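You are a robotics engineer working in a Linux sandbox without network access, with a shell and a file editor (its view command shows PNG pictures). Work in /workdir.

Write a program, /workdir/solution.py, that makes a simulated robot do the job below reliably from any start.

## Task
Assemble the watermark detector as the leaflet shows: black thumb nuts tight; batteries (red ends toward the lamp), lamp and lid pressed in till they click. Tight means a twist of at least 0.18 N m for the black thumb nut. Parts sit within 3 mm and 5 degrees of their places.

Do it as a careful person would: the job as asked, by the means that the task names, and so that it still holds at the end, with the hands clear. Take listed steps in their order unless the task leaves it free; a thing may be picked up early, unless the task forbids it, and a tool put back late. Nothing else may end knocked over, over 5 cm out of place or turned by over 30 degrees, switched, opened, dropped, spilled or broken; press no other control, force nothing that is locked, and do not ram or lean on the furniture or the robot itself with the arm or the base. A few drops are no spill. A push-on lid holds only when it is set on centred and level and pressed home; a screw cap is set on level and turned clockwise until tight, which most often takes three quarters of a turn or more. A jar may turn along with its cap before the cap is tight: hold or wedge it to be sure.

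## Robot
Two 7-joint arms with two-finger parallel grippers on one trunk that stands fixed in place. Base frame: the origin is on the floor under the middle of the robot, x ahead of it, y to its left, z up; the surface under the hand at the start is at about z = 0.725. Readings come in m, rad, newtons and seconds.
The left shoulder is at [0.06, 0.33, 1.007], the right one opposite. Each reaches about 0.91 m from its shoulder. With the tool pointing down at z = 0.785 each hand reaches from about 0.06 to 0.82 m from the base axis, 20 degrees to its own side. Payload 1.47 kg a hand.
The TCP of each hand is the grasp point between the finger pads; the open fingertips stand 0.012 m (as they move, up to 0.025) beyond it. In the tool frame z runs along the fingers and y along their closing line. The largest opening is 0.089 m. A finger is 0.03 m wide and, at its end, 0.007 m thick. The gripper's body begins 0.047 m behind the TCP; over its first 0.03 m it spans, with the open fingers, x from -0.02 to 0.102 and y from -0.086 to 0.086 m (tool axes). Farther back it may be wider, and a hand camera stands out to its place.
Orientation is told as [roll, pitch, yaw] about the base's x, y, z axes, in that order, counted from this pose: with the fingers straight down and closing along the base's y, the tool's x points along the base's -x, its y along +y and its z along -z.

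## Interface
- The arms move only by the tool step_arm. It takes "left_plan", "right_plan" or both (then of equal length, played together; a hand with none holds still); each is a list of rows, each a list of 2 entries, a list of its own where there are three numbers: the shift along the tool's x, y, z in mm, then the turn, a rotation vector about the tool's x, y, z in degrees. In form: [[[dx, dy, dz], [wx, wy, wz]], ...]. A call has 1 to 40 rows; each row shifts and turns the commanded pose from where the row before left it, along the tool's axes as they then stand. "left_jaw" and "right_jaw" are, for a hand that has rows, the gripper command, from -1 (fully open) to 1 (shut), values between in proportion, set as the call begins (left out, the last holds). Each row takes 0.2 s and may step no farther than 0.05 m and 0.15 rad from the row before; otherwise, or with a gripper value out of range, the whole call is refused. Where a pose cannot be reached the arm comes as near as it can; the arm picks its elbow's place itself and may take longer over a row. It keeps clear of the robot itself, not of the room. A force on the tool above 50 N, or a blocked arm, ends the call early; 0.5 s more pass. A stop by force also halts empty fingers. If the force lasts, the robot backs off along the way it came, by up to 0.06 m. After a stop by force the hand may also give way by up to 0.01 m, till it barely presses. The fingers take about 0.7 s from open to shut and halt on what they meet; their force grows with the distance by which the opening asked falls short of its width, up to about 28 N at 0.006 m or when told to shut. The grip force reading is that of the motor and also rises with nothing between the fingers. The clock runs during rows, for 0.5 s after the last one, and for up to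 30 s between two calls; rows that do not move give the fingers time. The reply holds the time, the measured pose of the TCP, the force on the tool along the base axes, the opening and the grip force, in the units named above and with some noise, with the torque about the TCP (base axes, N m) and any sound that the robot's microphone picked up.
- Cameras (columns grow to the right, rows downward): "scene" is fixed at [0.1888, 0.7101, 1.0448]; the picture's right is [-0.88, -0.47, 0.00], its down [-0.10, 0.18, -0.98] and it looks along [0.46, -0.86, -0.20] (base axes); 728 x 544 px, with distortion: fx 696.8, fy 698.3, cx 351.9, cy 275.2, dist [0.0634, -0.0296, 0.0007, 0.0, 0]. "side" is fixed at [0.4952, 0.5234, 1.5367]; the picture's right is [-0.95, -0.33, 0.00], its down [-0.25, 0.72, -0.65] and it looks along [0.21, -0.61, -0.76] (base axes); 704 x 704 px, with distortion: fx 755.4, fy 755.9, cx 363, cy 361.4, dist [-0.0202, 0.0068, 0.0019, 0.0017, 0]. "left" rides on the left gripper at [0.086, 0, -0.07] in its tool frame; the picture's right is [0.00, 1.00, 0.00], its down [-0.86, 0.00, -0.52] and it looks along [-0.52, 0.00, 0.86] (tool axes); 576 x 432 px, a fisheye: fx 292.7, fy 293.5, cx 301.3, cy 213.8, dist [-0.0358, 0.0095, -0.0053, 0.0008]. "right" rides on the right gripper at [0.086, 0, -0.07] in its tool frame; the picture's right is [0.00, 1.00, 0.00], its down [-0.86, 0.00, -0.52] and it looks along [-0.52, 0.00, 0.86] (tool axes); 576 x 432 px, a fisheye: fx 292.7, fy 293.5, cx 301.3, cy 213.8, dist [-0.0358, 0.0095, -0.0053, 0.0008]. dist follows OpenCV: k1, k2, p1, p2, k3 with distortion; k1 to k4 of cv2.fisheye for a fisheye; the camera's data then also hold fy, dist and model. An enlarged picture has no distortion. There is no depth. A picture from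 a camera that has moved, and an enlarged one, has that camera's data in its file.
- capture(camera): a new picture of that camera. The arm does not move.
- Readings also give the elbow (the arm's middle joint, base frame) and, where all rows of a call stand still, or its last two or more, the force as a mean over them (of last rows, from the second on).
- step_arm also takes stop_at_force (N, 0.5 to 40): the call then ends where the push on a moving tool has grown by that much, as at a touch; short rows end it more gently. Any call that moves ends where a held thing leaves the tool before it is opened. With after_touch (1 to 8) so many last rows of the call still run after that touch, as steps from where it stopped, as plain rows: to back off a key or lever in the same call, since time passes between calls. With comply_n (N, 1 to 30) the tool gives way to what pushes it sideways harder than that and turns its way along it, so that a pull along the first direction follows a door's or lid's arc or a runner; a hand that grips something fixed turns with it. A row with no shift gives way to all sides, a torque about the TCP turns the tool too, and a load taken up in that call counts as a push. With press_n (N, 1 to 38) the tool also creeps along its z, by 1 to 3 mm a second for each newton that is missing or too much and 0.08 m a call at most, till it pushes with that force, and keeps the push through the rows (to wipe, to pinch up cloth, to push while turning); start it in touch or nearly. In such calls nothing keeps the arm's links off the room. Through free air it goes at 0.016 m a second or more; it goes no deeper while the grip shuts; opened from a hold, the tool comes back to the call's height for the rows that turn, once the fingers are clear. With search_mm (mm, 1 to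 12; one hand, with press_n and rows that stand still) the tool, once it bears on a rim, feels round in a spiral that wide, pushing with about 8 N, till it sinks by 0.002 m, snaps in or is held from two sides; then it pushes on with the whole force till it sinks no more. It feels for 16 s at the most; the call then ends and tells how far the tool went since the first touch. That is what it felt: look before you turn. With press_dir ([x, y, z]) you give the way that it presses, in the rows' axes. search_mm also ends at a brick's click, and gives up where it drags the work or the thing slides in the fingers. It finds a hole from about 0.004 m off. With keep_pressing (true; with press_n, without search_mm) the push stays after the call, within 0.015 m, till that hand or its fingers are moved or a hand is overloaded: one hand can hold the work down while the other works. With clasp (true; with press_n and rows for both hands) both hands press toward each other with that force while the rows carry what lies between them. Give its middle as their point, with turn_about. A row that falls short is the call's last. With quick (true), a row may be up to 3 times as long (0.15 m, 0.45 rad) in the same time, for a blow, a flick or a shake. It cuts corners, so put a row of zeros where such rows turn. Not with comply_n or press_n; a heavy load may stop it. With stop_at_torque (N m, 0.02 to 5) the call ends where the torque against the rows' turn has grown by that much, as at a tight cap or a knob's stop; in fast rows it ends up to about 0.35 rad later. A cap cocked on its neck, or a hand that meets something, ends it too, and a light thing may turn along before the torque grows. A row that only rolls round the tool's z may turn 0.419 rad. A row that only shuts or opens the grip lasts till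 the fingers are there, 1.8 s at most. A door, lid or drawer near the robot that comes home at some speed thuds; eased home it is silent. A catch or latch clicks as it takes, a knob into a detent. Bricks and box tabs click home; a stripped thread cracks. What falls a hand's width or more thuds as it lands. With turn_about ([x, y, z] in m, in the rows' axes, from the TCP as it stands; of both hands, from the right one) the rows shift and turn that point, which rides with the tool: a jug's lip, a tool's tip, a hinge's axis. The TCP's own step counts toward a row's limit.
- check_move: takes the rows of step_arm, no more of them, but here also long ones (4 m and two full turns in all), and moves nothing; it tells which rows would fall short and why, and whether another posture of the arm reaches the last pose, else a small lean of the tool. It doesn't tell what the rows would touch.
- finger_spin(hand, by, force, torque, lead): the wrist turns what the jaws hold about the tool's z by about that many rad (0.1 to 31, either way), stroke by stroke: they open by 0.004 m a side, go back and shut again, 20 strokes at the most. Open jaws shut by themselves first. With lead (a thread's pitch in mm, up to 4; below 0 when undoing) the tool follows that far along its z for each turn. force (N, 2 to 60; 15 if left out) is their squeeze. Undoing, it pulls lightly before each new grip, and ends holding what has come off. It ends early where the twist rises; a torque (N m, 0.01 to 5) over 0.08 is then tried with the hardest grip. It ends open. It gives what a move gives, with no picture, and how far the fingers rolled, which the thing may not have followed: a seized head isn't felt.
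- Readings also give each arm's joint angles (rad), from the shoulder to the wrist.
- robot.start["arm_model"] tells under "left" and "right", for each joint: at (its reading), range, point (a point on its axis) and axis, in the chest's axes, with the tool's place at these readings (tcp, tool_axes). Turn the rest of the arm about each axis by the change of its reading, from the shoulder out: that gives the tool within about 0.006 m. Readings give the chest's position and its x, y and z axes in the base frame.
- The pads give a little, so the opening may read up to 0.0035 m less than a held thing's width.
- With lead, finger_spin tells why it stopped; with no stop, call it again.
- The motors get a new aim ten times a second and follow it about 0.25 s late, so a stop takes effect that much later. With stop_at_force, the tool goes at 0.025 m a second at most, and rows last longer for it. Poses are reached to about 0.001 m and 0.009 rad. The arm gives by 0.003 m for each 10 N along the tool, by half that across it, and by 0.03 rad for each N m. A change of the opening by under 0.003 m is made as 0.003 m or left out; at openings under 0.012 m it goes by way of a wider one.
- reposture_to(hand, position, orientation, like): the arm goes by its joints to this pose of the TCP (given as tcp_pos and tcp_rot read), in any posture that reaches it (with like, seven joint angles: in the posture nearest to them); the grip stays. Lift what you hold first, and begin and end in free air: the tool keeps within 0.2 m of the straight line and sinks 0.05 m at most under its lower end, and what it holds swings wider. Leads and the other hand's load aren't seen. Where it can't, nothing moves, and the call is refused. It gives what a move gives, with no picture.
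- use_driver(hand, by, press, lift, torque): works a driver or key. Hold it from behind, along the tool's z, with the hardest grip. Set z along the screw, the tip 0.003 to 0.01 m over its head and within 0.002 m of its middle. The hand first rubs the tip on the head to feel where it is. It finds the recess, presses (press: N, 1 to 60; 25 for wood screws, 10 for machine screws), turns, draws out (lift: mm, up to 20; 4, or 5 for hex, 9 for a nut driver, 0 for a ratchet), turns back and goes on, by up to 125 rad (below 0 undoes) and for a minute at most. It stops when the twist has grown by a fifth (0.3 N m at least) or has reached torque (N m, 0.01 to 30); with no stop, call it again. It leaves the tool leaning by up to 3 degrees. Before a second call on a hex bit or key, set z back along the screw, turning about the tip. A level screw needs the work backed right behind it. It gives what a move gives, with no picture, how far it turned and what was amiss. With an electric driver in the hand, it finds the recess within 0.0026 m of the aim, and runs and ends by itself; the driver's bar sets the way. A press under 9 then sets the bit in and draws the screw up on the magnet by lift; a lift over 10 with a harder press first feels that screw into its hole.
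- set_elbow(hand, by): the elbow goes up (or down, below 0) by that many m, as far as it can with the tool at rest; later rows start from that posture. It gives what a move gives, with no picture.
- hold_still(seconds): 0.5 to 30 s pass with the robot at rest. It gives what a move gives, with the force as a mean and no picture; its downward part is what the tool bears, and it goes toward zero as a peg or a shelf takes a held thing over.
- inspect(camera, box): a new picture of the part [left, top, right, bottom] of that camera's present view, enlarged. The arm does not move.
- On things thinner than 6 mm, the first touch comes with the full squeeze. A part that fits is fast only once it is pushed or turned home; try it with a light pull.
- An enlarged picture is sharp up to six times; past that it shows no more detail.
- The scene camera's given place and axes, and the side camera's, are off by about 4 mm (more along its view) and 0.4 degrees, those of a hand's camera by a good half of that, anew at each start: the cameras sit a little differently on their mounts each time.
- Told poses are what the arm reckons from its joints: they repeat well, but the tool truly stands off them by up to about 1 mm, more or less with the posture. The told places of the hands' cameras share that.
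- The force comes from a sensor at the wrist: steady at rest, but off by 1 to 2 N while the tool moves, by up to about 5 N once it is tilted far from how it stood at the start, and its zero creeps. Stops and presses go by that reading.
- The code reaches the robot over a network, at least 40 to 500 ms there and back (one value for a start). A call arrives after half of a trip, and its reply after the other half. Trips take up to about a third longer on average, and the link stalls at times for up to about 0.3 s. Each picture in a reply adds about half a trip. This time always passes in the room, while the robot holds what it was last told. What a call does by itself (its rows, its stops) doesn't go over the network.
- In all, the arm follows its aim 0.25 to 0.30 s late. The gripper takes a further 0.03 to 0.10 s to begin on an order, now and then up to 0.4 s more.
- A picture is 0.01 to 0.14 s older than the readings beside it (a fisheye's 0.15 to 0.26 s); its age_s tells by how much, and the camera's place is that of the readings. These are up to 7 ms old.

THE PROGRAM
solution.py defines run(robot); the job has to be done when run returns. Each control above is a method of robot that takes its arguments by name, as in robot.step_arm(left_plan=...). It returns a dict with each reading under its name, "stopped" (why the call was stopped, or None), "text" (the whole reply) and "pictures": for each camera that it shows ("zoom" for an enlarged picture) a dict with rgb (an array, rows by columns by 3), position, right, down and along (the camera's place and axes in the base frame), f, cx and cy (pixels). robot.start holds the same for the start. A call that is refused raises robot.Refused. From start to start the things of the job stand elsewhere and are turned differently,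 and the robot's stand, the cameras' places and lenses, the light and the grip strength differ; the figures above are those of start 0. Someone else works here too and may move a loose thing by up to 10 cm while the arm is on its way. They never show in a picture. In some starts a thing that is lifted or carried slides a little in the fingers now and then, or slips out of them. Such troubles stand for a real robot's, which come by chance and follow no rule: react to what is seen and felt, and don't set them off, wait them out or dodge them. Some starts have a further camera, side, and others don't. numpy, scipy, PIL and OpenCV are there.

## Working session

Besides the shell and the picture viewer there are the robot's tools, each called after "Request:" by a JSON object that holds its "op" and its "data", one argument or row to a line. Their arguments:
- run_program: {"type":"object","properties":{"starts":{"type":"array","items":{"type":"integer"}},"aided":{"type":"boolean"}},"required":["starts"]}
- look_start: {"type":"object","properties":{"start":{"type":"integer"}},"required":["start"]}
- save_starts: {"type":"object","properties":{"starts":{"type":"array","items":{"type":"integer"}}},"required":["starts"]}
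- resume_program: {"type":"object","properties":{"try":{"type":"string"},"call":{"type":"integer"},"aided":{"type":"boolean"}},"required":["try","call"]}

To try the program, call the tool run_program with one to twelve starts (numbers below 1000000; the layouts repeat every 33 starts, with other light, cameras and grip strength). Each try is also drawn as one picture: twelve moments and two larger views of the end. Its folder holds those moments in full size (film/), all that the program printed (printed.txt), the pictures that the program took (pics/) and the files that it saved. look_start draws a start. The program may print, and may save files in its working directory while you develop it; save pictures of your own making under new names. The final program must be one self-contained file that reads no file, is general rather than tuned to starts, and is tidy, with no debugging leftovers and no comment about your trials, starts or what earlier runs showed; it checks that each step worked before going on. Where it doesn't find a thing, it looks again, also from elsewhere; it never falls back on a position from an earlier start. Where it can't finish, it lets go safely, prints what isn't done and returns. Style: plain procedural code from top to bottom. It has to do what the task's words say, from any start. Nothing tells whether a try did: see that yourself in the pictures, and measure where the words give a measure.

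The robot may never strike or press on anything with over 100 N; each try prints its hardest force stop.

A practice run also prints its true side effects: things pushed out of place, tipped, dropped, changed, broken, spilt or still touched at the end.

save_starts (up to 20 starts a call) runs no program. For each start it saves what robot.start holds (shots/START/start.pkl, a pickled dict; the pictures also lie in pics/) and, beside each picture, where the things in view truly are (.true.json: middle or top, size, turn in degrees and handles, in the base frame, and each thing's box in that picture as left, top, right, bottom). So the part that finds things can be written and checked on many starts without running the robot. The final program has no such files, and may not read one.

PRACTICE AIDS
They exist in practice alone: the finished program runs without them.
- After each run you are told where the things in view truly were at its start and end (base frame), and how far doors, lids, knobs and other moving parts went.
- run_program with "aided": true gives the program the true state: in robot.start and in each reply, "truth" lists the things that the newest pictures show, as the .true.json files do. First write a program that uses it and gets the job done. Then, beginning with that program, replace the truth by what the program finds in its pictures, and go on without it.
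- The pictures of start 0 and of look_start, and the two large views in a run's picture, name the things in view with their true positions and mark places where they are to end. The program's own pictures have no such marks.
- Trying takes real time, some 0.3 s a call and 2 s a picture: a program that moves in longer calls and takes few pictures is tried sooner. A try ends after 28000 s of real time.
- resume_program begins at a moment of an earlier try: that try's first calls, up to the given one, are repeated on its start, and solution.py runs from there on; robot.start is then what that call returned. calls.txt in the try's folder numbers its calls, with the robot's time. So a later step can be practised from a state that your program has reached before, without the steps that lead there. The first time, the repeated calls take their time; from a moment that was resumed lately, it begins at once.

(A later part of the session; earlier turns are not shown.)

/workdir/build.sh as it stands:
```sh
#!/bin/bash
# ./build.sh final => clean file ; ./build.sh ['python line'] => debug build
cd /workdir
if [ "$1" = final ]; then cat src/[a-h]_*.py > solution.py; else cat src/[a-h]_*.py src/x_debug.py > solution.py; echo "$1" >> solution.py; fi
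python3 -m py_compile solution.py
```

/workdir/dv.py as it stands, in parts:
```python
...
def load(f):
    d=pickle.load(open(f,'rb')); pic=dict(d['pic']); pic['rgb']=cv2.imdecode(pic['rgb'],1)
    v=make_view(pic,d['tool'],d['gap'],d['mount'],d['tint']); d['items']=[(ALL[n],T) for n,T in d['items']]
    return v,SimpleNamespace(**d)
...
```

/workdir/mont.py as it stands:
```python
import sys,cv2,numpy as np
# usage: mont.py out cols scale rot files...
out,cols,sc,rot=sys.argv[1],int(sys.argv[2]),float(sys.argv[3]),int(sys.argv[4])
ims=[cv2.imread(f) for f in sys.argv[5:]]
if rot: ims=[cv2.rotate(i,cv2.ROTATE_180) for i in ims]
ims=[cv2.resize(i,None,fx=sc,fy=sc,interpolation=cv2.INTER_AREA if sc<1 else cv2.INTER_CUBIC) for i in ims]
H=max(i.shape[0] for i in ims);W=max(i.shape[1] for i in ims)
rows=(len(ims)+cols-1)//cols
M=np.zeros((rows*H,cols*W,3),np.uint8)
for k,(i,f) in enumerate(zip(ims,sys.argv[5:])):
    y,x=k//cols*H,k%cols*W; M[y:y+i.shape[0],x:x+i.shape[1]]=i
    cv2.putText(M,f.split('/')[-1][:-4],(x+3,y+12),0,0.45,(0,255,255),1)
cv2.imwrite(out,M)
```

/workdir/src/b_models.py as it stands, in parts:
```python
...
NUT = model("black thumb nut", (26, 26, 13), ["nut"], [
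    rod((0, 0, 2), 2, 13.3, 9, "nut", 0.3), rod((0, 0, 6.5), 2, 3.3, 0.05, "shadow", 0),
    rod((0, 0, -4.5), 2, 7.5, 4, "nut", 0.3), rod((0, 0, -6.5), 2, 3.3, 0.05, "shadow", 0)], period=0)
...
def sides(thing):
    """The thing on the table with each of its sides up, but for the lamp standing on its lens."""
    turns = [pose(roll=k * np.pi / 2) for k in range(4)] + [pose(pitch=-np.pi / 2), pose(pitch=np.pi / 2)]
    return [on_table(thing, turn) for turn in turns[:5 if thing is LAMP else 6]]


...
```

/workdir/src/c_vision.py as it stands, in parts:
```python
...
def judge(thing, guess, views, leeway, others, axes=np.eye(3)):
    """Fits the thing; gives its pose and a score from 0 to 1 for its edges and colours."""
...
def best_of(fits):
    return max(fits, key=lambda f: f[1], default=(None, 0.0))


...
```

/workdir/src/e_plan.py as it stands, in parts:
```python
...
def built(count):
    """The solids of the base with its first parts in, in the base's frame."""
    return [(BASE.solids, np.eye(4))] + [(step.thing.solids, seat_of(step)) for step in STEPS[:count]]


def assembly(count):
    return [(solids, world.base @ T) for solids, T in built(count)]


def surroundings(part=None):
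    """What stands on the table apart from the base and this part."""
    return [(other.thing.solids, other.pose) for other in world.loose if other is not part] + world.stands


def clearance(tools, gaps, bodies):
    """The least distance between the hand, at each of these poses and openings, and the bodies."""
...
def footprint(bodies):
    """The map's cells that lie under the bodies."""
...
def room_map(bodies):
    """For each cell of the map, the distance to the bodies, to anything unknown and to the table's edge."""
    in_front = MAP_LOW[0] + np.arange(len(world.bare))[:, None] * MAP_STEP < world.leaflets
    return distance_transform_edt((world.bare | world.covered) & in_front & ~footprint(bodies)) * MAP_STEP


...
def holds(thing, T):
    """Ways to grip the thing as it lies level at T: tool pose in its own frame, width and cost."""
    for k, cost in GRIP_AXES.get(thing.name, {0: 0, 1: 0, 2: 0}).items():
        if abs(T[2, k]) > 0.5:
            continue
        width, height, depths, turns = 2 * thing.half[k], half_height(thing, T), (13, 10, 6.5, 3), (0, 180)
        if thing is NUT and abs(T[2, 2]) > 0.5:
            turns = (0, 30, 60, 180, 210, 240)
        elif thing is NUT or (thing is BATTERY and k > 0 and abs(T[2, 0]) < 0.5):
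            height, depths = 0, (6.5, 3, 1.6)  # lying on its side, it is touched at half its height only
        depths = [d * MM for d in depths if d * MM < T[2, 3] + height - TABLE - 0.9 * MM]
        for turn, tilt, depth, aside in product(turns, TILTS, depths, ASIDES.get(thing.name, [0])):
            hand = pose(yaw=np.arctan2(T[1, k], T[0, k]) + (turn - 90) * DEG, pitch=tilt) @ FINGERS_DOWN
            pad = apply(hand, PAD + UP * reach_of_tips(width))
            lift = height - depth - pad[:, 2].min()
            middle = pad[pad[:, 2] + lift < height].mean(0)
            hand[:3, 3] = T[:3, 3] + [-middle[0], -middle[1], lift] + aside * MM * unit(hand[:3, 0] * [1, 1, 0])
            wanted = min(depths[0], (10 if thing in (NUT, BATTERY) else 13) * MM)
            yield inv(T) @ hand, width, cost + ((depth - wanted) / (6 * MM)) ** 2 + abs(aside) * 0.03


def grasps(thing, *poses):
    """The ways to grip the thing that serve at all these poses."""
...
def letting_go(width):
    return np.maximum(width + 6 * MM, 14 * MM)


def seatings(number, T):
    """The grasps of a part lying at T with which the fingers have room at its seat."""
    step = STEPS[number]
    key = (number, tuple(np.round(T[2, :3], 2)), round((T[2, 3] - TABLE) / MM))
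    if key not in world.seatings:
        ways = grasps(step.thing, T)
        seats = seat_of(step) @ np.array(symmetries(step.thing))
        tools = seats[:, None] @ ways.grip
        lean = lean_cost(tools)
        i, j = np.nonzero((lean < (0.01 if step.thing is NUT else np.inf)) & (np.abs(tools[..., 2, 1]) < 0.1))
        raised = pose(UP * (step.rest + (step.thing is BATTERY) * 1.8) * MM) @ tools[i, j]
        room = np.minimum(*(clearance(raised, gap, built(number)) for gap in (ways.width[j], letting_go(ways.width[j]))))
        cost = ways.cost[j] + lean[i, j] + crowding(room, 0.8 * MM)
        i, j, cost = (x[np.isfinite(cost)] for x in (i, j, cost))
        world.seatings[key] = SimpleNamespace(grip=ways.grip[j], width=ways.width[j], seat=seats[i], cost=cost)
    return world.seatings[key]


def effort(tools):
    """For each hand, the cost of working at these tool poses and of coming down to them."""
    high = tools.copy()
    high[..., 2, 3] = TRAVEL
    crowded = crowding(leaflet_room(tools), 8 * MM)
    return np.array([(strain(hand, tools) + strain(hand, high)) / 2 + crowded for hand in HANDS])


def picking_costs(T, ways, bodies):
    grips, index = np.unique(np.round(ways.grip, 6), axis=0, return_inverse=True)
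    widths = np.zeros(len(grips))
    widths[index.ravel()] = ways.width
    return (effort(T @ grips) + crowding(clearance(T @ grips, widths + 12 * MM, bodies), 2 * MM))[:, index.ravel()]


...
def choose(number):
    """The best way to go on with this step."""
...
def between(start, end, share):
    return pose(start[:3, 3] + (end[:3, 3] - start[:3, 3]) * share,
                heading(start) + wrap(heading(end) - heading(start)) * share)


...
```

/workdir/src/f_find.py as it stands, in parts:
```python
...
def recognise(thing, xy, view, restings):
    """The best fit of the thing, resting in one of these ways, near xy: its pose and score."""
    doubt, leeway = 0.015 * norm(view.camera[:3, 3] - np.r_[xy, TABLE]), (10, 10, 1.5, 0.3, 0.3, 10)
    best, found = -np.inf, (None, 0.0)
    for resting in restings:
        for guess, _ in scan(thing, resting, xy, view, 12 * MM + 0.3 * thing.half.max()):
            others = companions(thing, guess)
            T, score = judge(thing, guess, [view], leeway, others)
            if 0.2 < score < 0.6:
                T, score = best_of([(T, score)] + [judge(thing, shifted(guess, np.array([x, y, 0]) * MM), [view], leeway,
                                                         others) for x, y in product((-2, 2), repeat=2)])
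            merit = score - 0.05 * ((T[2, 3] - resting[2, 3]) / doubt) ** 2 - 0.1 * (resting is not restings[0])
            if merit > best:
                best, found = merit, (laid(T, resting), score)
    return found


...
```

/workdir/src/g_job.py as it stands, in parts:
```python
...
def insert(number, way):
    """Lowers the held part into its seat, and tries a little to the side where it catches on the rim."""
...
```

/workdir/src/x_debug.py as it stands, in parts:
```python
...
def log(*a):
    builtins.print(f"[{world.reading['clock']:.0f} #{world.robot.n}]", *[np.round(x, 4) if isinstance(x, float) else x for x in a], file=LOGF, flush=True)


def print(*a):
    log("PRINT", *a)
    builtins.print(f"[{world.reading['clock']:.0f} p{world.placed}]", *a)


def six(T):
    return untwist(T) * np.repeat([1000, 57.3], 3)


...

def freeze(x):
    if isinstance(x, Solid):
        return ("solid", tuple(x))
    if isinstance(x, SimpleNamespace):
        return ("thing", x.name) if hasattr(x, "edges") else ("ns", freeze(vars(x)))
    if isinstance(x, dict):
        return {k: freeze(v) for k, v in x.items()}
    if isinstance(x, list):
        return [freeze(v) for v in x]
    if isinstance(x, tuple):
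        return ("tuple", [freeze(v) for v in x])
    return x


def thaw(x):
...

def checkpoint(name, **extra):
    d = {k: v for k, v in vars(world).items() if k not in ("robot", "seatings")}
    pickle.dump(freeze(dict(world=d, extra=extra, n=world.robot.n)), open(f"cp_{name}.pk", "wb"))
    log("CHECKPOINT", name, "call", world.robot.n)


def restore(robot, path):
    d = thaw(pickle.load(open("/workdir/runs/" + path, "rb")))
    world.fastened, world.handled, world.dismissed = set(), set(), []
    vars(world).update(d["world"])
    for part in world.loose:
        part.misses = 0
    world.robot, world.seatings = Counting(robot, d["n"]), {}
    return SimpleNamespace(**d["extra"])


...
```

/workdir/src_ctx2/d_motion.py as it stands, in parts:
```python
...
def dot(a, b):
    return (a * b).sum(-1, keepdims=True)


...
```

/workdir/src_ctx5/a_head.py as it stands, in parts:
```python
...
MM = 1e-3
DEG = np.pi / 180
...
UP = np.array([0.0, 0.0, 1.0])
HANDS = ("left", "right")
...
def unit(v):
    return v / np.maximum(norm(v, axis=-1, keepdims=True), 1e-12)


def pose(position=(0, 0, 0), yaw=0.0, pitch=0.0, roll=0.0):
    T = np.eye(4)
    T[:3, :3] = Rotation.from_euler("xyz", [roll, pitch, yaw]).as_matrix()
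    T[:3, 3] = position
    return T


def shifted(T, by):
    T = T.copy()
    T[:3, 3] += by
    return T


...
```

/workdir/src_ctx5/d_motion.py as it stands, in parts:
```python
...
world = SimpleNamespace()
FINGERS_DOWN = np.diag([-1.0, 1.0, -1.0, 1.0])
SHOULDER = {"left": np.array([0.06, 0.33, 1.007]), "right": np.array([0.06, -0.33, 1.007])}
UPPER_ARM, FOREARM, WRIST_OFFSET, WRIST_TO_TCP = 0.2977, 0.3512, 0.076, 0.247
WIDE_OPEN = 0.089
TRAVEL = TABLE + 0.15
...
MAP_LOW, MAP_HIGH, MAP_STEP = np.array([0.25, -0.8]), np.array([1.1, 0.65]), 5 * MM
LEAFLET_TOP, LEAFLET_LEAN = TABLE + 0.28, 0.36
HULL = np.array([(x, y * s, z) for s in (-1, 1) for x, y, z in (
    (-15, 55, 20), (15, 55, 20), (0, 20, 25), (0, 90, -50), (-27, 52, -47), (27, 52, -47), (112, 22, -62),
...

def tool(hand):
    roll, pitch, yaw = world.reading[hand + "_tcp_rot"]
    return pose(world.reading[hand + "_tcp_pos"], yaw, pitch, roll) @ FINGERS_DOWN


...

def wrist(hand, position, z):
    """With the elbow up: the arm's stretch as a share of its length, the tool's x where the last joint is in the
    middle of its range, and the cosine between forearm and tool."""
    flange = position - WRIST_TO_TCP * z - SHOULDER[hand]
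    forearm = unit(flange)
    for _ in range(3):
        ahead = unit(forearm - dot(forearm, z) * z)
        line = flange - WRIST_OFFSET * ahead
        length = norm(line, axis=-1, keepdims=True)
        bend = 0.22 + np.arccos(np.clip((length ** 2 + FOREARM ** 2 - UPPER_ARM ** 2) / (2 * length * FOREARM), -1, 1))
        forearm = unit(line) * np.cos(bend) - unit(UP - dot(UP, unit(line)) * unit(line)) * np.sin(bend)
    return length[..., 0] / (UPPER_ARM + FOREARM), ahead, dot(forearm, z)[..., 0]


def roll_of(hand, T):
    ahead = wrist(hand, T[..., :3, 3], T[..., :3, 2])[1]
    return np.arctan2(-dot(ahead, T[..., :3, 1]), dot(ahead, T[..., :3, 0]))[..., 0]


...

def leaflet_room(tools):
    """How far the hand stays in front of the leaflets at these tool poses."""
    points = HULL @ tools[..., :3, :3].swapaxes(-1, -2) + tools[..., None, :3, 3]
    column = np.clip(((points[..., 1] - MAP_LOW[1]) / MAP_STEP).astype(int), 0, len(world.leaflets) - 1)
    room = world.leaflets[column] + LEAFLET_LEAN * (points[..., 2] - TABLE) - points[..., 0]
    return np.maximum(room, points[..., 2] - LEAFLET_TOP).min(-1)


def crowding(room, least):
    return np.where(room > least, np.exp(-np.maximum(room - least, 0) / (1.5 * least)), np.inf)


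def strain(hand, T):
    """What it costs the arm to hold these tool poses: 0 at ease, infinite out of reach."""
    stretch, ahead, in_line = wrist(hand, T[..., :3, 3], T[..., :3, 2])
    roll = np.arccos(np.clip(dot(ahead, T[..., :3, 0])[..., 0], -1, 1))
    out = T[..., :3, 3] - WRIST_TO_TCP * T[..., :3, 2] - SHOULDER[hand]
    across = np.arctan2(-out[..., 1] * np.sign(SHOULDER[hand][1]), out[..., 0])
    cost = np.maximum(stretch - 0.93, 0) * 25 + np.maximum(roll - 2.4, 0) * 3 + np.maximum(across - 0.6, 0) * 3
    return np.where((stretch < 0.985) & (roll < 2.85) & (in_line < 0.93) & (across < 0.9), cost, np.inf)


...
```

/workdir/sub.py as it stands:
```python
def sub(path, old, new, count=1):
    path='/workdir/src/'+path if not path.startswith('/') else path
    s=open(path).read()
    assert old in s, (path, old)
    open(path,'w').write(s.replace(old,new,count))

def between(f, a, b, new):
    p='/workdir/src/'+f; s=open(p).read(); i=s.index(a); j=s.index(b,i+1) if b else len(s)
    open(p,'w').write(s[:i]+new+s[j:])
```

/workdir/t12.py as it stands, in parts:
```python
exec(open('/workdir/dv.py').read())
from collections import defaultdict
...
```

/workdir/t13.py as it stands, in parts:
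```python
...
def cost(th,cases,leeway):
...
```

```bash
cd /workdir; python3 - <<'EOF'
import sys; sys.path.insert(0,'/workdir')
from sub import sub, between
between('d_motion.py','def wrist(','def roll_of(','''def wrist(hand, position, z):
    """With the elbow up: the arm's stretch as a share of its length, the tool's x where the last joint is in the
    middle of its range, and how well that is defined. In line with the forearm, the wrist stays the right way up."""
    flange = position - WRIST_TO_TCP * z - SHOULDER[hand]
    forearm = unit(flange)
    for _ in range(3):
        ahead = forearm - dot(forearm, z) * z + 8 * np.maximum(dot(forearm, z) - 0.88, 0) * (UP - dot(UP, z) * z)
        line = flange - WRIST_OFFSET * unit(ahead)
        length = norm(line, axis=-1, keepdims=True)
        bend = 0.22 + np.arccos(np.clip((length ** 2 + FOREARM ** 2 - UPPER_ARM ** 2) / (2 * length * FOREARM), -1, 1))
        forearm = unit(line) * np.cos(bend) - unit(UP - dot(UP, unit(line)) * unit(line)) * np.sin(bend)
    return length[..., 0] / (UPPER_ARM + FOREARM), unit(ahead), norm(ahead, axis=-1)


''')
sub('d_motion.py','stretch, ahead, in_line = wrist','stretch, ahead, defined = wrist')
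sub('d_motion.py','(in_line < 0.93)','(defined > 0.3)')
sub('e_plan.py','''        room = np.minimum(*(clearance(raised, gap, built(number)) for gap in (ways.width[j], letting_go(ways.width[j]))))
''','''        gaps = ways.width[j], letting_go(ways.width[j])
        room = np.minimum(*(clearance(raised, gap, built(number)) for gap in gaps))
''')
sub('f_find.py','''                T, score = best_of([(T, score)] + [judge(thing, shifted(guess, np.array([x, y, 0]) * MM), [view], leeway,
                                                         others) for x, y in product((-2, 2), repeat=2)])
''','''                nearby = [shifted(guess, np.array([x, y, 0]) * MM) for x, y in product((-2, 2), repeat=2)]
                T, score = best_of([(T, score)] + [judge(thing, other, [view], leeway, others) for other in nearby])
''')
EOF
cat > /tmp/t.py <<'EOF'
import sys; sys.argv=['x']
exec(open('/workdir/t2.py').read().split("if __name__")[0])
for az in (-11,20,-40):
    for tilt in (0,15,30,37,45,52,60):
        T = pose((0.66, 0.30, 0.84), az * DEG, -tilt * DEG) @ pose(yaw=np.pi) @ FINGERS_DOWN
        w=wrist('left',T[:3,3],T[:3,2]); print(az,tilt,w[0].round(3),w[2].round(2),roll_of('left',T).round(2),end=' | ')
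    print()
EOF
python3 /tmp/t.py; (for g in "1 16 12 9 31" "0 8 11 27 14 21"; do OMP_NUM_THREADS=1 python3 t2.py $g > "/tmp/t2_${g%% *}.txt" 2>&1 & done; wait); cat /tmp/t2_1.txt /tmp/t2_0.txt | cut -c1-220
```

```text
-11 0 0.818 0.81 0.14 | -11 15 0.72 0.49 0.21 | -11 30 0.636 0.52 0.18 | -11 37 0.606 0.36 0.23 | -11 45 0.581 0.67 0.13 | -11 52 0.567 0.45 0.26 | -11 60 0.642 0.23 2.61 | 
20 0 0.818 0.81 -0.4 | 20 15 0.728 0.53 -0.57 | 20 30 0.65 0.46 -0.6 | 20 37 0.621 0.36 -0.7 | 20 45 0.596 0.46 -0.64 | 20 52 0.593 0.32 -1.36 | 20 60 0.641 0.52 -2.52 | 
-40 0 0.818 0.81 0.65 | -40 15 0.742 0.59 0.89 | -40 30 0.683 0.45 1.21 | -40 37 0.664 0.43 1.4 | -40 45 0.668 0.49 1.89 | -40 52 0.663 0.56 2.14 | -40 60 0.656 0.66 2.37 | 
1 inf SLIDE r0.7 [-60. -20.] 0 9s pl:r0.8 bl:r0.4 fr:r0.4 nu:R3.6 nu:R7.6 sl:l4.2 pl:l0.4 ba:l0.3 ba:l0.6 li:l0.1 13s
16 4.8 0s pl:r0.8 bl:r0.5 fr:r0.5 nu:r0.3 nu:r0.2 sl:l1.5 pl:l0.3 ba:l0.3 ba:l1.0 li:l0.4 1s
12 17.7 SLIDE l0.0 [-80. -20.] -90 3s pl:r0.8 bl:r0.4 fr:r1.6 nu:r0.2 nu:r0.3 sl:l0.5 pl:l0.1 ba:l0.3 ba:l4.3 li:l0.1 5s
9 inf SLIDE r0.4 [-100.   40.] 15 6s pl:r0.8 bl:r0.4 fr:r0.7 nu:r0.2 nu:r0.2 sl:l1.0 pl:l0.1 ba:l3.5 ba:l5.3 li:l0.5 7s
31 15.7 SLIDE l0.0 [ -0. -20.] 45 3s pl:r1.0 bl:r0.6 fr:r1.4 nu:l0.5 nu:r0.5 sl:l0.2 pl:l0.1 ba:l0.4 ba:L8.6 li:l0.1 5s
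[16, 112, 112, 432, 432, 960, 46, 603, 440, 102, 960, 436, 102, 0, 4]
0 inf SLIDE r0.7 [-80.   0.] 30 6s pl:r0.9 bl:r0.6 fr:r0.6 nu:l0.1 nu:r0.2 sl:l3.2 pl:l0.1 ba:l1.2 ba:l1.1 li:l0.5 6s
8 inf SLIDE r0.4 [-60.   0.] 0 1s pl:r1.2 bl:r0.6 fr:r1.0 nu:r0.2 nu:r1.2 sl:l4.0 pl:l0.1 ba:l0.4 ba:l0.6 li:l0.2 4s
11 12.1 SLIDE l0.2 [-0. 20.] 60 2s pl:r0.8 bl:r0.5 fr:r0.4 nu:r0.2 nu:r0.2 sl:l4.5 pl:l0.6 ba:l0.3 ba:l0.8 li:l0.1 5s
27 14.4 SLIDE r0.2 [-0.  0.] 60 4s pl:r0.8 bl:r0.4 fr:r1.0 nu:r0.2 nu:r1.3 sl:r4.5 pl:r0.4 ba:l0.8 ba:l0.8 li:r0.5 7s
14 7.1 0s pl:r0.8 bl:r0.4 fr:r1.0 nu:r0.2 nu:r0.2 sl:l0.2 pl:L5.5 ba:l0.8 ba:l0.9 li:l0.5 1s
21 6.9 0s pl:r0.8 bl:r0.4 fr:r0.4 nu:r0.2 nu:r1.2 sl:l0.6 pl:l2.8 ba:l0.3 ba:l0.9 li:l0.1 1s
[16, 112, 112, 432, 432, 960, 46, 603, 440, 102, 960, 102]
```

```bash
cd /workdir; ./build.sh
```

```text
(no output)
```

Request:
{"op": "run_program", "data": {
  "starts": [67,82]
}}

```text
start 67: the program ran to its end; ended at 436 s after 255 calls; force stops 0; side effects: none; picture: runs/030_start67/film.png
truly, at the start (base frame, m): detector base middle [0.687, -0.065, 0.758], turned -70.0 degrees; stamp plate middle [0.57, -0.269, 0.729], turned -87.0 degrees; clear acrylic block middle [0.581, -0.35, 0.735], turned -120.0 degrees; blue clamp frame middle [0.709, -0.32, 0.74], turned -116.0 degrees; green filter slide middle [0.762, 0.109, 0.756], turned -108.0 degrees; black thumb nut middle [0.912, -0.363, 0.731], turned -142.0 degrees; black thumb nut middle [0.77, -0.217, 0.731], turned -145.0 degrees; orange lamp plug middle [0.665, 0.118, 0.741], turned -77.0 degrees; battery middle [0.657, 0.235, 0.736], turned -96.0 degrees; battery middle [0.709, 0.23, 0.736], turned -96.0 degrees; grey battery lid middle [0.523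, 0.052, 0.734], turned -156.0 degrees; battery rest middle [0.682, 0.233, 0.729], turned -96.0 degrees
truly, at the end (base frame, m): detector base middle [0.645, -0.046, 0.758], turned -100.0 degrees; stamp plate middle [0.634, -0.107, 0.751], turned -100.0 degrees; clear acrylic block middle [0.634, -0.107, 0.765], turned -100.0 degrees; blue clamp frame middle [0.633, -0.107, 0.778], turned 80.0 degrees; green filter slide middle [0.762, 0.109, 0.756], turned -108.0 degrees; black thumb nut middle [0.912, -0.363, 0.731], turned -142.0 degrees; black thumb nut middle [0.597, -0.101, 0.788], turned -129.0 degrees; orange lamp plug middle [0.665, 0.118, 0.741], turned -77.0 degrees; battery middle [0.657, 0.235, 0.736], turned -96.0 degrees; battery middle [0.709, 0.23, 0.736], turned -96.0 degrees; grey battery lid middle [0.523, 0.052, 0.734], turned -156.0 degrees; orange index tab middle [0.57, -0.505, 0.738], turned -99.0 degrees; green index tab middle [0.57, -0.57, 0.738], turned -88.0 degrees; purple index tab middle [0.645, -0.505, 0.738], turned -81.0 degrees; red index tab middle [0.645, -0.57, 0.738], turned -83.0 degrees; comb rail middle [0.64, -0.643, 0.759], turned 0.0 degrees
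[104 p0] Trouble: the stamp plate is not where it was
[184 p2] Trouble: the right hand was stopped on its way (stopped in row 6 (right hand): the held thing left the tool; the commanded pose is now the measured one)
[405 p4] Trouble: no hand can take the black thumb nut to its place
[412 p4] Trouble: no hand can take the black thumb nut to its place
[418 p4] Trouble: no hand can take the black thumb nut to its place
[426 p4] Trouble: no hand can take the black thumb nut to its place
[426 p4] Not done: black thumb nut, green filter slide, orange lamp plug, battery, battery, grey battery lid

start 82: the program ran to its end; ended at 961 s after 567 calls; force stops 0; side effects: none; picture: runs/030_start82/film.png
truly, at the start (base frame, m): detector base middle [0.458, 0.016, 0.758], turned -77.0 degrees; stamp plate middle [0.516, -0.155, 0.729], turned -83.0 degrees; clear acrylic block middle [0.504, -0.3, 0.735], turned -103.0 degrees; blue clamp frame middle [0.67, -0.182, 0.74], turned -105.0 degrees; green filter slide middle [0.657, 0.23, 0.756], turned -99.0 degrees; black thumb nut middle [0.574, -0.312, 0.731], turned 7.0 degrees; black thumb nut middle [0.697, -0.315, 0.731], turned -42.0 degrees; orange lamp plug middle [0.589, 0.217, 0.741], turned -33.0 degrees; battery middle [0.61, 0.316, 0.736], turned -101.0 degrees; battery middle [0.661, 0.306, 0.736], turned -101.0 degrees; grey battery lid middle [0.643, 0.036, 0.734], turned 67.0 degrees; comb rail middle [0.54, -0.587, 0.759], turned 0.0 degrees; sorter base middle [0.55, -0.755, 0.735], turned -90.0 degrees; comb rail middle [0.54, -0.543, 0.759], turned 0.0 degrees; small slotted holder middle [0.54, -0.565, 0.736], turned 0.0 degrees; green index tab middle [0.47, -0.47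, 0.738], turned -88.0 degrees
truly, at the end (base frame, m): detector base middle [0.458, 0.016, 0.758], turned -78.0 degrees; stamp plate middle [0.472, -0.045, 0.751], turned -78.0 degrees; clear acrylic block middle [0.472, -0.045, 0.765], turned -78.0 degrees; blue clamp frame middle [0.471, -0.046, 0.778], turned -77.0 degrees; green filter slide middle [0.463, -0.007, 0.768], turned 102.0 degrees; black thumb nut middle [0.435, -0.053, 0.787], turned 75.0 degrees; black thumb nut middle [0.508, -0.037, 0.787], turned -123.0 degrees; orange lamp plug middle [0.458, 0.016, 0.763], turned -78.0 degrees; battery middle [0.436, 0.074, 0.754], turned -78.0 degrees; battery middle [0.455, 0.078, 0.754], turned -78.0 degrees; grey battery lid middle [0.445, 0.076, 0.756], turned -78.0 degrees; green index tab middle [0.47, -0.47, 0.738], turned -88.0 degrees; orange index tab middle [0.47, -0.405, 0.738], turned -99.0 degrees; comb rail middle [0.54, -0.543, 0.759], turned 0.0 degrees; red index tab middle [0.545, -0.47, 0.738], turned -83.0 degrees; purple index tab middle [0.545, -0.405, 0.738], turned -81.0 degrees
[66 p0] Trouble: the base is not where it was
[850 p8] Trouble: the battery lies otherwise than it seemed
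[957 p10] The detector is assembled.
```

```bash
cd /workdir; cat > lg.sh <<'EOF'
#!/bin/bash
# lg.sh RUN [from-pattern] [n]
sed 's/np.float64//g; s/array//g; s/  */ /g' runs/$1/log.txt | cut -c1-${W:-230} | awk -v p="${2:-.}" '$0~p{f=1} f' | head -${3:-60}
EOF
chmod +x lg.sh; ./lg.sh 030_start67 "STEP 2" 75 | grep -v "play"
```

```text
[169 #111] STEP 2 blue clamp frame
[169 #111] CHECKPOINT 2 call 111
[169 #111] way ('right', (0.23), 'w', 48, 'grip', ([ -0. , 0. , 12.92, 127.29, -127.29, -0. ]), 'part', ([ 713.14, -320.34, 740. ]), 'goal', None)
[169 #111] calibrated right ['right'] [-0.54 1.69 2.45 -0.04 0.01 0.01]
[173 #113] sight v056_sight blue clamp frame [0.4 0.99 0.99 0.99] at [ 709.23 -319.54 740.07] 64 base None
[180 #117] closed tcp [ 709.4 -319.1 752.9] F [0.0, 0.1, 0.4] T [-0.01, 0.0, 0.0] gap 0.0479 gf 27.6 j7 0.41
[184 #119] PRINT Trouble: the right hand was stopped on its way (stopped in row 6 (right hand): the held thing left the tool; the commanded pose is now the measured one)
[188 #122] STEP 2 blue clamp frame
[191 #124] wide v057_wide
[200 #128] fathom ['v058_fathom', 'v059_fathom'] blue clamp frame [ 728.3 -308.7] score 0.8795 (([ 719.32, -304.11, 740. ]), 'up', ([0., 0., 1.]), 'heading', 41)
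[200 #128] FOUND blue clamp frame [ 719.32 -304.11 740. ] 41
[200 #128] way ('right', (2.64), 'w', 48, 'grip', ([ -0. , -1.77, 19.02, -119.28, -119.28, -15.7 ]), 'part', ([ 719.32, -304.11, 740. ]), 'goal', None)
[200 #128] calibrated right ['right'] [-0.54 1.69 2.45 -0.04 0.01 0.01]
[220 #130] sight v060_sight blue clamp frame [0.84 0.83] at [ 719.06 -303.62 740.16] 41 base None
[226 #133] closed tcp [ 720.3 -305.2 759.7] F [0.2, -0.1, 0.3] T [0.01, 0.03, 0.0] gap 0.0479 gf 27.9 j7 -2.23
[235 #136] measure v061_measure blue clamp frame [0.83 0.82 0.83 0.4 0.28] at [ 634.09 -107.28 823.84] -100 base 0.94 held [-0.34 -0.36 0.36 0.05 -0.29 -0.02] base [ 645.5 -46.42 725. -100.16]
[237 #138] measure v062_measure blue clamp frame [0.82 0.83 0.83 0.4 0.26] at [ 634.65 -108.26 804.19] -100 base 0.96 held [-0.17 -0.1 0.06 0.04 -0.28 -0.02] base [ 645.67 -46.47 725.31 -100.16]
[239 #140] measure v063_measure blue clamp frame [0.8 0.8 0.8 0.41 0.26] at [ 634.72 -108.18 797.11] -100 base 0.96 held [-0.38 -0.15 0.18 0.05 -0.14 -0.03] base [ 645.74 -46.48 725.16 -100.15]
[243 #141] lowered False (0.021,) tcp [ 633.8 -107.6 797.4] F [0.0, 0.0, 2.3] T [0.0, -0.01, 0.0] gap 0.0479 gf 27.9 j7 0.75 [-0.4 0.43 -0.05 -0.13 0.03 0.19]
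[248 #145] seat_height -0.2379 v064_seat blue clamp frame [0.93 0.93] at [ 634.54 -107.42 777.92] -100 base 0.95
[248 #145] STEP 3 black thumb nut
[248 #145] CHECKPOINT 3 call 145
[248 #145] way ('right', (3.38), 'w', 26, 'grip', ([ -1.97, 1.14, 24.39, 168.78, -45.22, 22.22]), 'part', ([ 768.53, -212.95, 731.5 ]), 'goal', (([510., -60.]), 60))
[248 #145] calibrated right ['right'] [-0.54 1.69 2.45 -0.04 0.01 0.01]
[253 #147] sight v065_sight black thumb nut [0.95 0.97] at [ 770. -217.01 731.11] 0 base None
[258 #150] closed tcp [ 768.4 -216.1 756.3] F [0.4, 0.3, 0.5] T [-0.04, 0.07, -0.02] gap 0.0263 gf 28.0 j7 0.80
[267 #153] lowered True (0.035, 4, 0.003) tcp [509. -60.7 756. ] F [0.2, 0.2, 0.5] T [-0.06, 0.03, -0.01] gap 0.0263 gf 27.6 j7 0.16 
[270 #155] way ('right', (0.0), 'w', 26, 'grip', ([ 0. , 0. , 21.35, 127.29, 127.29, 0. ]), 'part', ([510.58, -59.74, 731.5 ]), 'goal', None)
[270 #155] calibrated right ['right'] [-0.54 1.69 2.45 -0.04 0.01 0.01]
[276 #157] sight v066_sight black thumb nut [0.81 0.77] at [510.58 -59.2 731.47] 60 base None
[283 #163] closed tcp [510.9 -59.1 753.6] F [0.2, 0.2, 0.2] T [-0.03, 0.04, 0.0] gap 0.0263 gf 27.7 j7 -1.86
[289 #166] measure v067_measure black thumb nut [0.68 0.68 0.68 0.68 0.04] at [ 596.68 -102.1 828.21] -10 base 0.9 held [-0.22 0.07 0.84 -0.07 0.48 0. ] base [ 644.82 -45.78 724.91 -100.12]
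[291 #168] measure v068_measure black thumb nut [0.67 0.67 0.68 0.68 0.08] at [ 597.47 -101.38 807.54] -10 base 0.93 held [-0.2 0.14 0.92 -0.12 0.75 0. ] base [ 645.08 -45.62 724.93 -100.13]
[293 #170] measure v069_measure black thumb nut [0.68 0.68 0.68 0.68 0.05] at [ 597.58 -101.5 801.62] -10 base 0.94 held [-0.65 0.09 0.9 -0.19 0.61 0. ] base [ 644.91 -45.97 725.1 -100.14]
[302 #177] lowered True (0.009000000000000001,) tcp [ 597.3 -100.9 815.3] F [1.3, 0.2, 0.4] T [-0.03, 0.17, -0.03] gap 0.026 gf 27.6 j7 -0.89 [ 0.64 -0.19 5.45 -0.21 -0.08 -0.24]
[306 #181] seat_height 5.5184 v070_seat black thumb nut [0.82 0.82 0.82 0.82] at [ 597.13 -100.77 793.12] -100 base 0.91
[306 #181] calibrated right ['right'] [-0.54 1.69 2.45 -0.04 0.01 0.01]
[317 #187] closed tcp [ 596.9 -101.1 815. ] F [-0.4, -1.0, 0.4] T [-0.06, 0.05, -0.02] gap 0.026 gf 27.8 j7 -2.29
[403 #240] screwed (3, (0.0055184132975054645), (4.5184132975054645), False) (28.302000000000003, False)
[405 #242] seat_height 1.133 v071_seat black thumb nut [0.73 0.73 0.73 0.73] at [596.87 -99.66 788.6 ] -100 base 0.93
[405 #242] STEP 4 black thumb nut
[405 #242] CHECKPOINT 4 call 242
[405 #242] way None
[405 #242] way None
[405 #242] PRINT Trouble: no hand can take the black thumb nut to its place
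[412 #245] STEP 4 black thumb nut
[412 #245] way None
[412 #245] way None
[412 #245] PRINT Trouble: no hand can take the black thumb nut to its place
[418 #248] STEP 4 black thumb nut
[418 #248] way None
[418 #248] way None
[418 #248] PRINT Trouble: no hand can take the black thumb nut to its place
[426 #251] STEP 4 black thumb nut
[426 #251] way None
[426 #251] way None
[426 #251] PRINT Trouble: no hand can take the black thumb nut to its place
[426 #251] PRINT Not done: black thumb nut, green filter slide, orange lamp plug, battery, battery, grey battery lid
[436 #255] real seconds 506.5216
```

```bash
cd /workdir; cat > off.py <<'EOF'
exec(open('/workdir/dv.py').read())
_x=open('/workdir/src/x_debug.py').read()
exec(_x[_x.index('def freeze'):_x.index('def checkpoint')])
def restore(path):
    d=thaw(pickle.load(open('/workdir/runs/'+path,'rb')))
    world.fastened, world.handled, world.dismissed = set(), set(), []
    vars(world).update(d['world']); world.seatings={}
def picture():
    im=np.stack([world.bare*120,(room_map(surroundings()+assembly(0))>0)*200,world.paper*150],-1).astype(np.uint8)
    for j,x in enumerate(world.leaflets):
        if x<1.09: im[int((x-MAP_LOW[0])/MAP_STEP),j]=255
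    im[footprint(assembly(0))]=(255,0,255)
    im[footprint(surroundings())]=(0,0,255)
    return im[::-1,::-1]
EOF
cat > /tmp/t.py <<'EOF'
exec(open('/workdir/off.py').read())
restore('030_start67/cp_4.pk')
part=[p for p in world.loose if p.thing is NUT][0]; print(part.pose)
ways=grasps(part.thing,part.pose,sides(part.thing)[0]); tools=part.pose@ways.grip; h='right'
st=strain(h,tools); lr=leaflet_room(tools); cl=clearance(tools,ways.width+12*MM,surroundings(part)+assembly(4)); w=wrist(h,tools[:,:3,3],tools[:,:3,2])
for k in np.argsort(w[0])[:12]:
    print('  ',ways.width[k],'tilt',round(np.degrees(np.arcsin(tools[k,2,0]))),'stretch',w[0][k].round(3),'def',w[2][k].round(2),'strain',st[k].round(2),'leaf',lr[k].round(4),'clear',cl[k].round(4),ways.cost[k].round(2),tools[k,:3,3],tools[k,:3,2], effort(tools[k:k+1]).ravel())
cv2.imwrite('/tmp/m.png',cv2.resize(picture(),None,fx=3,fy=3,interpolation=0))
EOF
python3 /tmp/t.py; ./lg.sh 030_start82 "." 400 | grep -B8 -A6 "base is not" | cut -c1-200
```

```text
[[ 1.   -0.    0.    0.92]
 [ 0.    1.    0.   -0.36]
 [ 0.    0.    1.    0.73]
 [ 0.    0.    0.    1.  ]]
   0.026000000000000002 tilt 60 stretch 0.961 def 0.34 strain 0.78 leaf -0.0065 clear 0.0468 7.45 [ 0.91 -0.36  0.76] [ 0.87  0.   -0.5 ] [inf inf]
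   0.026000000000000002 tilt 60 stretch 0.964 def 0.35 strain 0.86 leaf -0.0088 clear 0.0433 6.43 [ 0.91 -0.36  0.76] [ 0.87  0.   -0.5 ] [inf inf]
   0.026000000000000002 tilt 60 stretch 0.968 def 0.38 strain 0.95 leaf -0.0115 clear 0.0398 6.09 [ 0.91 -0.36  0.75] [ 0.87  0.   -0.5 ] [inf inf]
   0.026000000000000002 tilt 60 stretch 0.977 def 0.47 strain 1.18 leaf -0.0037 clear 0.0386 7.45 [ 0.91 -0.36  0.76] [ 0.75 -0.43 -0.5 ] [inf inf]
   0.026000000000000002 tilt 45 stretch 0.979 def 0.76 strain 1.23 leaf -0.0133 clear 0.0747 4.79 [ 0.91 -0.36  0.76] [ 0.71  0.   -0.71] [inf inf]
   0.026000000000000002 tilt 60 stretch 0.98 def 0.47 strain 1.24 leaf -0.0059 clear 0.0362 6.43 [ 0.91 -0.36  0.76] [ 0.75 -0.43 -0.5 ] [inf inf]
   0.026000000000000002 tilt 60 stretch 0.98 def 0.47 strain 1.25 leaf -0.0061 clear 0.0363 6.43 [ 0.91 -0.36  0.76] [ 0.75 -0.43 -0.5 ] [inf inf]
   0.026000000000000002 tilt 45 stretch 0.981 def 0.76 strain 1.26 leaf -0.0147 clear 0.0728 3.77 [ 0.91 -0.36  0.76] [ 0.71  0.   -0.71] [inf inf]
   0.026000000000000002 tilt 45 stretch 0.982 def 0.76 strain 1.29 leaf -0.0159 clear 0.0709 3.43 [ 0.91 -0.36  0.76] [ 0.71  0.   -0.71] [inf inf]
   0.026000000000000002 tilt 60 stretch 0.982 def 0.47 strain 1.31 leaf 0.0025 clear 0.0338 6.09 [ 0.91 -0.36  0.75] [ 0.75 -0.43 -0.5 ] [inf inf]
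   0.026000000000000002 tilt 60 stretch 0.986 def 0.56 strain inf leaf 0.0227 clear 0.065 7.45 [ 0.91 -0.37  0.76] [ 0.75  0.43 -0.5 ] [inf inf]
   0.026000000000000002 tilt 60 stretch 0.989 def 0.56 strain inf leaf 0.0205 clear 0.063 6.43 [ 0.91 -0.37  0.76] [ 0.75  0.43 -0.5 ] [inf inf]
[37 #33] FOUND black thumb nut [ 577.15 -310.83 731.5 ] 0
[41 #35] wide v029_wide
[41 #35] way None
[41 #35] way None
[41 #35] STEP 0 stamp plate
[41 #35] CHECKPOINT 0 call 35
[41 #35] way ('right', (0.59), 'w', 40, 'grip', ([ 0. , 0. , 21.39, 127.29, -127.29, -0. ]), 'part', ([ 510.75, -156.62, 729. ]), 'goal', None)
[66 #43] calibrated FAILED right [] [0. 0. 0. 0. 0. 0.]
[66 #43] PRINT Trouble: the base is not where it was
[70 #46] STEP 0 stamp plate
[78 #49] wide v030_wide
[78 #50] recognise v031_rec detector base [0.89] at [455.34 16.97 720.76] -78 base 0.97
[78 #50] FOUND detector base [455.34 16.97 725. ] -78
[78 #50] way ('right', (0.79), 'w', 40, 'grip', ([ 0. , 0. , 21.39, 127.29, -127.29, -0. ]), 'part', ([ 510.75, -156.62, 729. ]), 'goal', None)
[102 #59] calibrated right ['right'] [ 0.81 2.27 -4.47 0.04 -0.06 -0.05]
```

View /tmp/m.png

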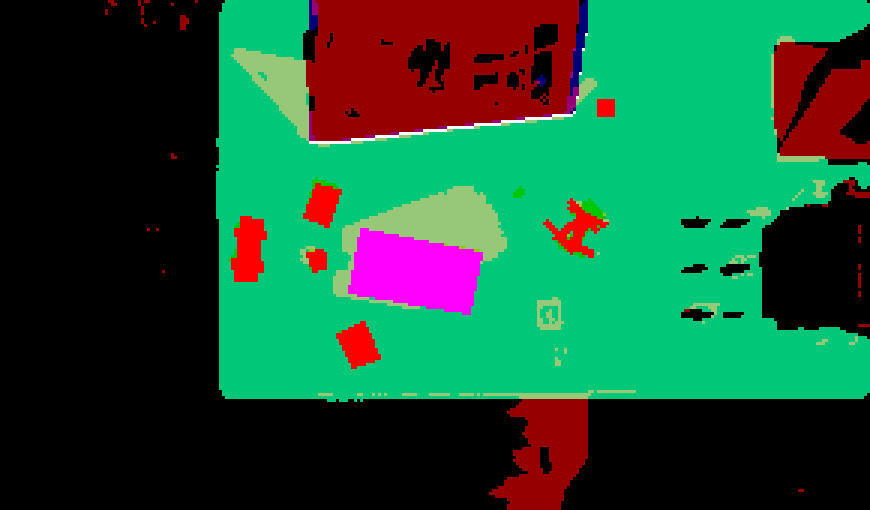

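```bash
cd /workdir; python3 - <<'EOF'
import sys; sys.path.insert(0,'/workdir')
from sub import sub, between
between('d_motion.py','HULL = np.array','def tool(','''# Outer points of the hand with its fingers shut; the first three of each side go along as they open.
HULL = np.array([(x, y * s, z) for s in (-1, 1) for x, y, z in (
    (-15, 11, 22), (15, 11, 22), (0, 46, -50), (0, 0, 25), (-27, 52, -47), (27, 52, -47), (112, 22, -62),
    (112, 22, -104), (70, 22, -62), (-56, 20, -80), (-48, 52, -140), (48, 52, -140))]) * MM
SPREAD = np.array([(0, s * (k < 3) / 2, 0) for s in (-1, 1) for k in range(12)])


''')
sub('d_motion.py','''def leaflet_room(tools):
    """How far the hand stays in front of the leaflets at these tool poses."""
    points = HULL @ tools[..., :3, :3].swapaxes(-1, -2) + tools[..., None, :3, 3]
''','''def leaflet_room(tools, gaps=WIDE_OPEN):
    """How far the hand stays in front of the leaflets at these tool poses and openings."""
    points = (HULL + np.multiply.outer(gaps, SPREAD)) @ tools[..., :3, :3].swapaxes(-1, -2) + tools[..., None, :3, 3]
''')
between('e_plan.py','def effort(','def picking_costs(','''def effort(tools, gaps=WIDE_OPEN):
    """For each hand, the cost of working at these tool poses and of coming down to them."""
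    high = tools.copy()
    high[..., 2, 3] = TRAVEL
    room = leaflet_room(tools, gaps)
    crowded = crowding(room + 7 * MM, 8 * MM) * 1.8 + np.maximum(8 - room / MM, 0)
    return np.array([(strain(hand, tools) + strain(hand, high)) / 2 + crowded for hand in HANDS])


''')
sub('e_plan.py','''    return (effort(T @ grips) + crowding(clearance(T @ grips, widths + 12 * MM, bodies), 2 * MM))[:, index.ravel()]
''','''    tools, gaps = T @ grips, widths + 12 * MM
    return (effort(tools, gaps + 8 * MM) + crowding(clearance(tools, gaps, bodies), 2 * MM))[:, index.ravel()]
''')
sub('e_plan.py','''            turns = (0, 30, 60, 180, 210, 240)
''','''            turns = [a + b for a in (0, 180) for b in range(0, 90, 15)]
''')
EOF
cat > /tmp/t.py <<'EOF'
exec(open('/workdir/off.py').read())
restore('030_start67/cp_4.pk')
t0=time.time(); w=choose(4); print(w.hand,w.cost,six(w.part.pose@w.grip),w.goal,time.time()-t0)
EOF
python3 /tmp/t.py; ./lg.sh 030_start82 "." 50 | grep -i "base" | cut -c1-200; ls runs/030_start82/pics | head -60 | tail -32 | tr '\n' ' '
```

```text
right 7.484479370457967 [ 911.17 -363.22  756.18 -166.28   -0.13  -68.88] [[ 0.5  -0.87  0.    0.51]
 [ 0.87  0.5   0.   -0.06]
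 [ 0.    0.    1.    0.73]
 [ 0.    0.    0.    1.  ]] 2.175459861755371
[9 #4] recognise v002_rec detector base [0.91] at [454.1 15.65 720.82] -78 base 0.99
[9 #4] FOUND detector base [454.1 15.65 725. ] -78
[9 #5] recognise v003_rec stamp plate [0.82] at [ 510.75 -156.62 724.54] 97 base None
[9 #6] recognise v004_rec clear acrylic block [0.01 0.01] at [ 612.49 -198.99 734.99] 53 base None
[9 #7] recognise v005_rec clear acrylic block [0.05 0.03] at [632.5 25.03 734.08] 67 base None
[9 #8] recognise v006_rec clear acrylic block [0. 0.01] at [ 629.9 -109.68 735.04] 16 base None
[9 #9] recognise v007_rec blue clamp frame [0.49 0.49 0.49 0.49 0.49 0.49 0.49 0.49 0.49 0.49] at [ 665.42 -184.91 734.54] 75 base None
[9 #10] recognise v008_rec black thumb nut [0.07] at [326.38 116.13 731.51] 0 base None
[9 #11] recognise v009_rec black thumb nut [0.11] at [326.71 189.28 731.51] -0 base None
[9 #12] recognise v010_rec black thumb nut [0.03] at [641.73 55.82 731.51] -0 base None
[9 #13] recognise v011_rec black thumb nut [0.02] at [509.04 -67.15 731.51] -0 base None
[9 #14] recognise v012_rec green filter slide [0.81 0.8 ] at [651.98 227.86 755.53] 81 base None
[9 #15] recognise v013_rec orange lamp plug [0.53 0.53 0.53 0.53 0.53 0.29 0.29 0.29 0.29 0.29] at [583.9 216.75 739.62] -33 base None
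[9 #16] recognise v014_rec battery [0.65 0.79] at [607.67 314.88 731.53] -101 base None
[9 #17] recognise v015_rec battery [0.66 0.82] at [658.55 304.76 731.56] -101 base None
[9 #18] recognise v016_rec grey battery lid [0.79] at [638.57 34.05 729.75] 67 base None
[22 #21] recognise v018_rec clear acrylic block [0.06] at [633.94 26.67 734.77] 67 base None
[22 #22] recognise v019_rec clear acrylic block [0.02 0.01] at [ 600.78 -161.66 735.01] 163 base None
[22 #23] recognise v020_rec clear acrylic block [0.01 0.01] at [ 702.15 -200.57 734.9 ] 75 base None
[22 #24] recognise v021_rec black thumb nut [0.01] at [ 513.72 -145.8 731.36] -0 base None
[22 #25] recognise v022_rec black thumb nut [0.07] at [752.03 -75.49 731.41] 0 base None
[22 #26] recognise v023_rec black thumb nut [0.1] at [621.52 21.39 731.52] -0 base None
[22 #27] recognise v024_rec black thumb nut [0.04] at [635.81 55.2 731.49] 0 base None
[37 #31] recognise v026_rec clear acrylic block [0.73] at [ 506.22 -299.73 729.74] 78 base None
[37 #32] recognise v027_rec black thumb nut [0.91] at [ 698.97 -313.55 730.71] 0 base None
[37 #33] recognise v028_rec black thumb nut [0.85] at [ 577.15 -310.83 730.64] 0 base None
[66 #43] PRINT Trouble: the base is not where it was
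[78 #50] recognise v031_rec detector base [0.89] at [455.34 16.97 720.76] -78 base 0.97
015_zoom.json 015_zoom.png 016_zoom.json 016_zoom.png 017_zoom.json 017_zoom.png 018_zoom.json 018_zoom.png 019_zoom.json 019_zoom.png 020_zoom.json 020_zoom.png 023_left.json 023_left.png 024_zoom.json 024_zoom.png 025_zoom.json 025_zoom.png 026_zoom.json 026_zoom.png 027_zoom.json 027_zoom.png 028_zoom.json 028_zoom.png 029_zoom.json 029_zoom.png 030_zoom.json 030_zoom.png 035_right.json 035_right.png 036_zoom.json 036_zoom.png 
```

```bash
cd /workdir; ls runs/030_start82/pics | grep json | sed -n 31,40p | tr '\n' ' '; cat runs/030_start82/pics/044_zoom.json 2>/dev/null | head -c 600; sed -n 36,45p runs/030_start82/calls.txt | cut -c1-200; python3 mont.py /tmp/m.png 4 0.6 0 $(ls runs/030_start82/pics/*zoom.png | sed -n 27,30p)
```

```text
037_zoom.json 038_zoom.json 040_right.json 043_zoom.json 045_zoom.json 048_zoom.json 051_zoom.json 058_left.json 059_zoom.json 063_zoom.json 36 50.7 s step_arm
37 50.9 s inspect
38 55.5 s step_arm
39 55.6 s inspect
40 60.5 s step_arm
41 60.6 s inspect
42 65.7 s step_arm
43 65.8 s inspect
44 67.7 s step_arm
45 68.7 s step_arm
```

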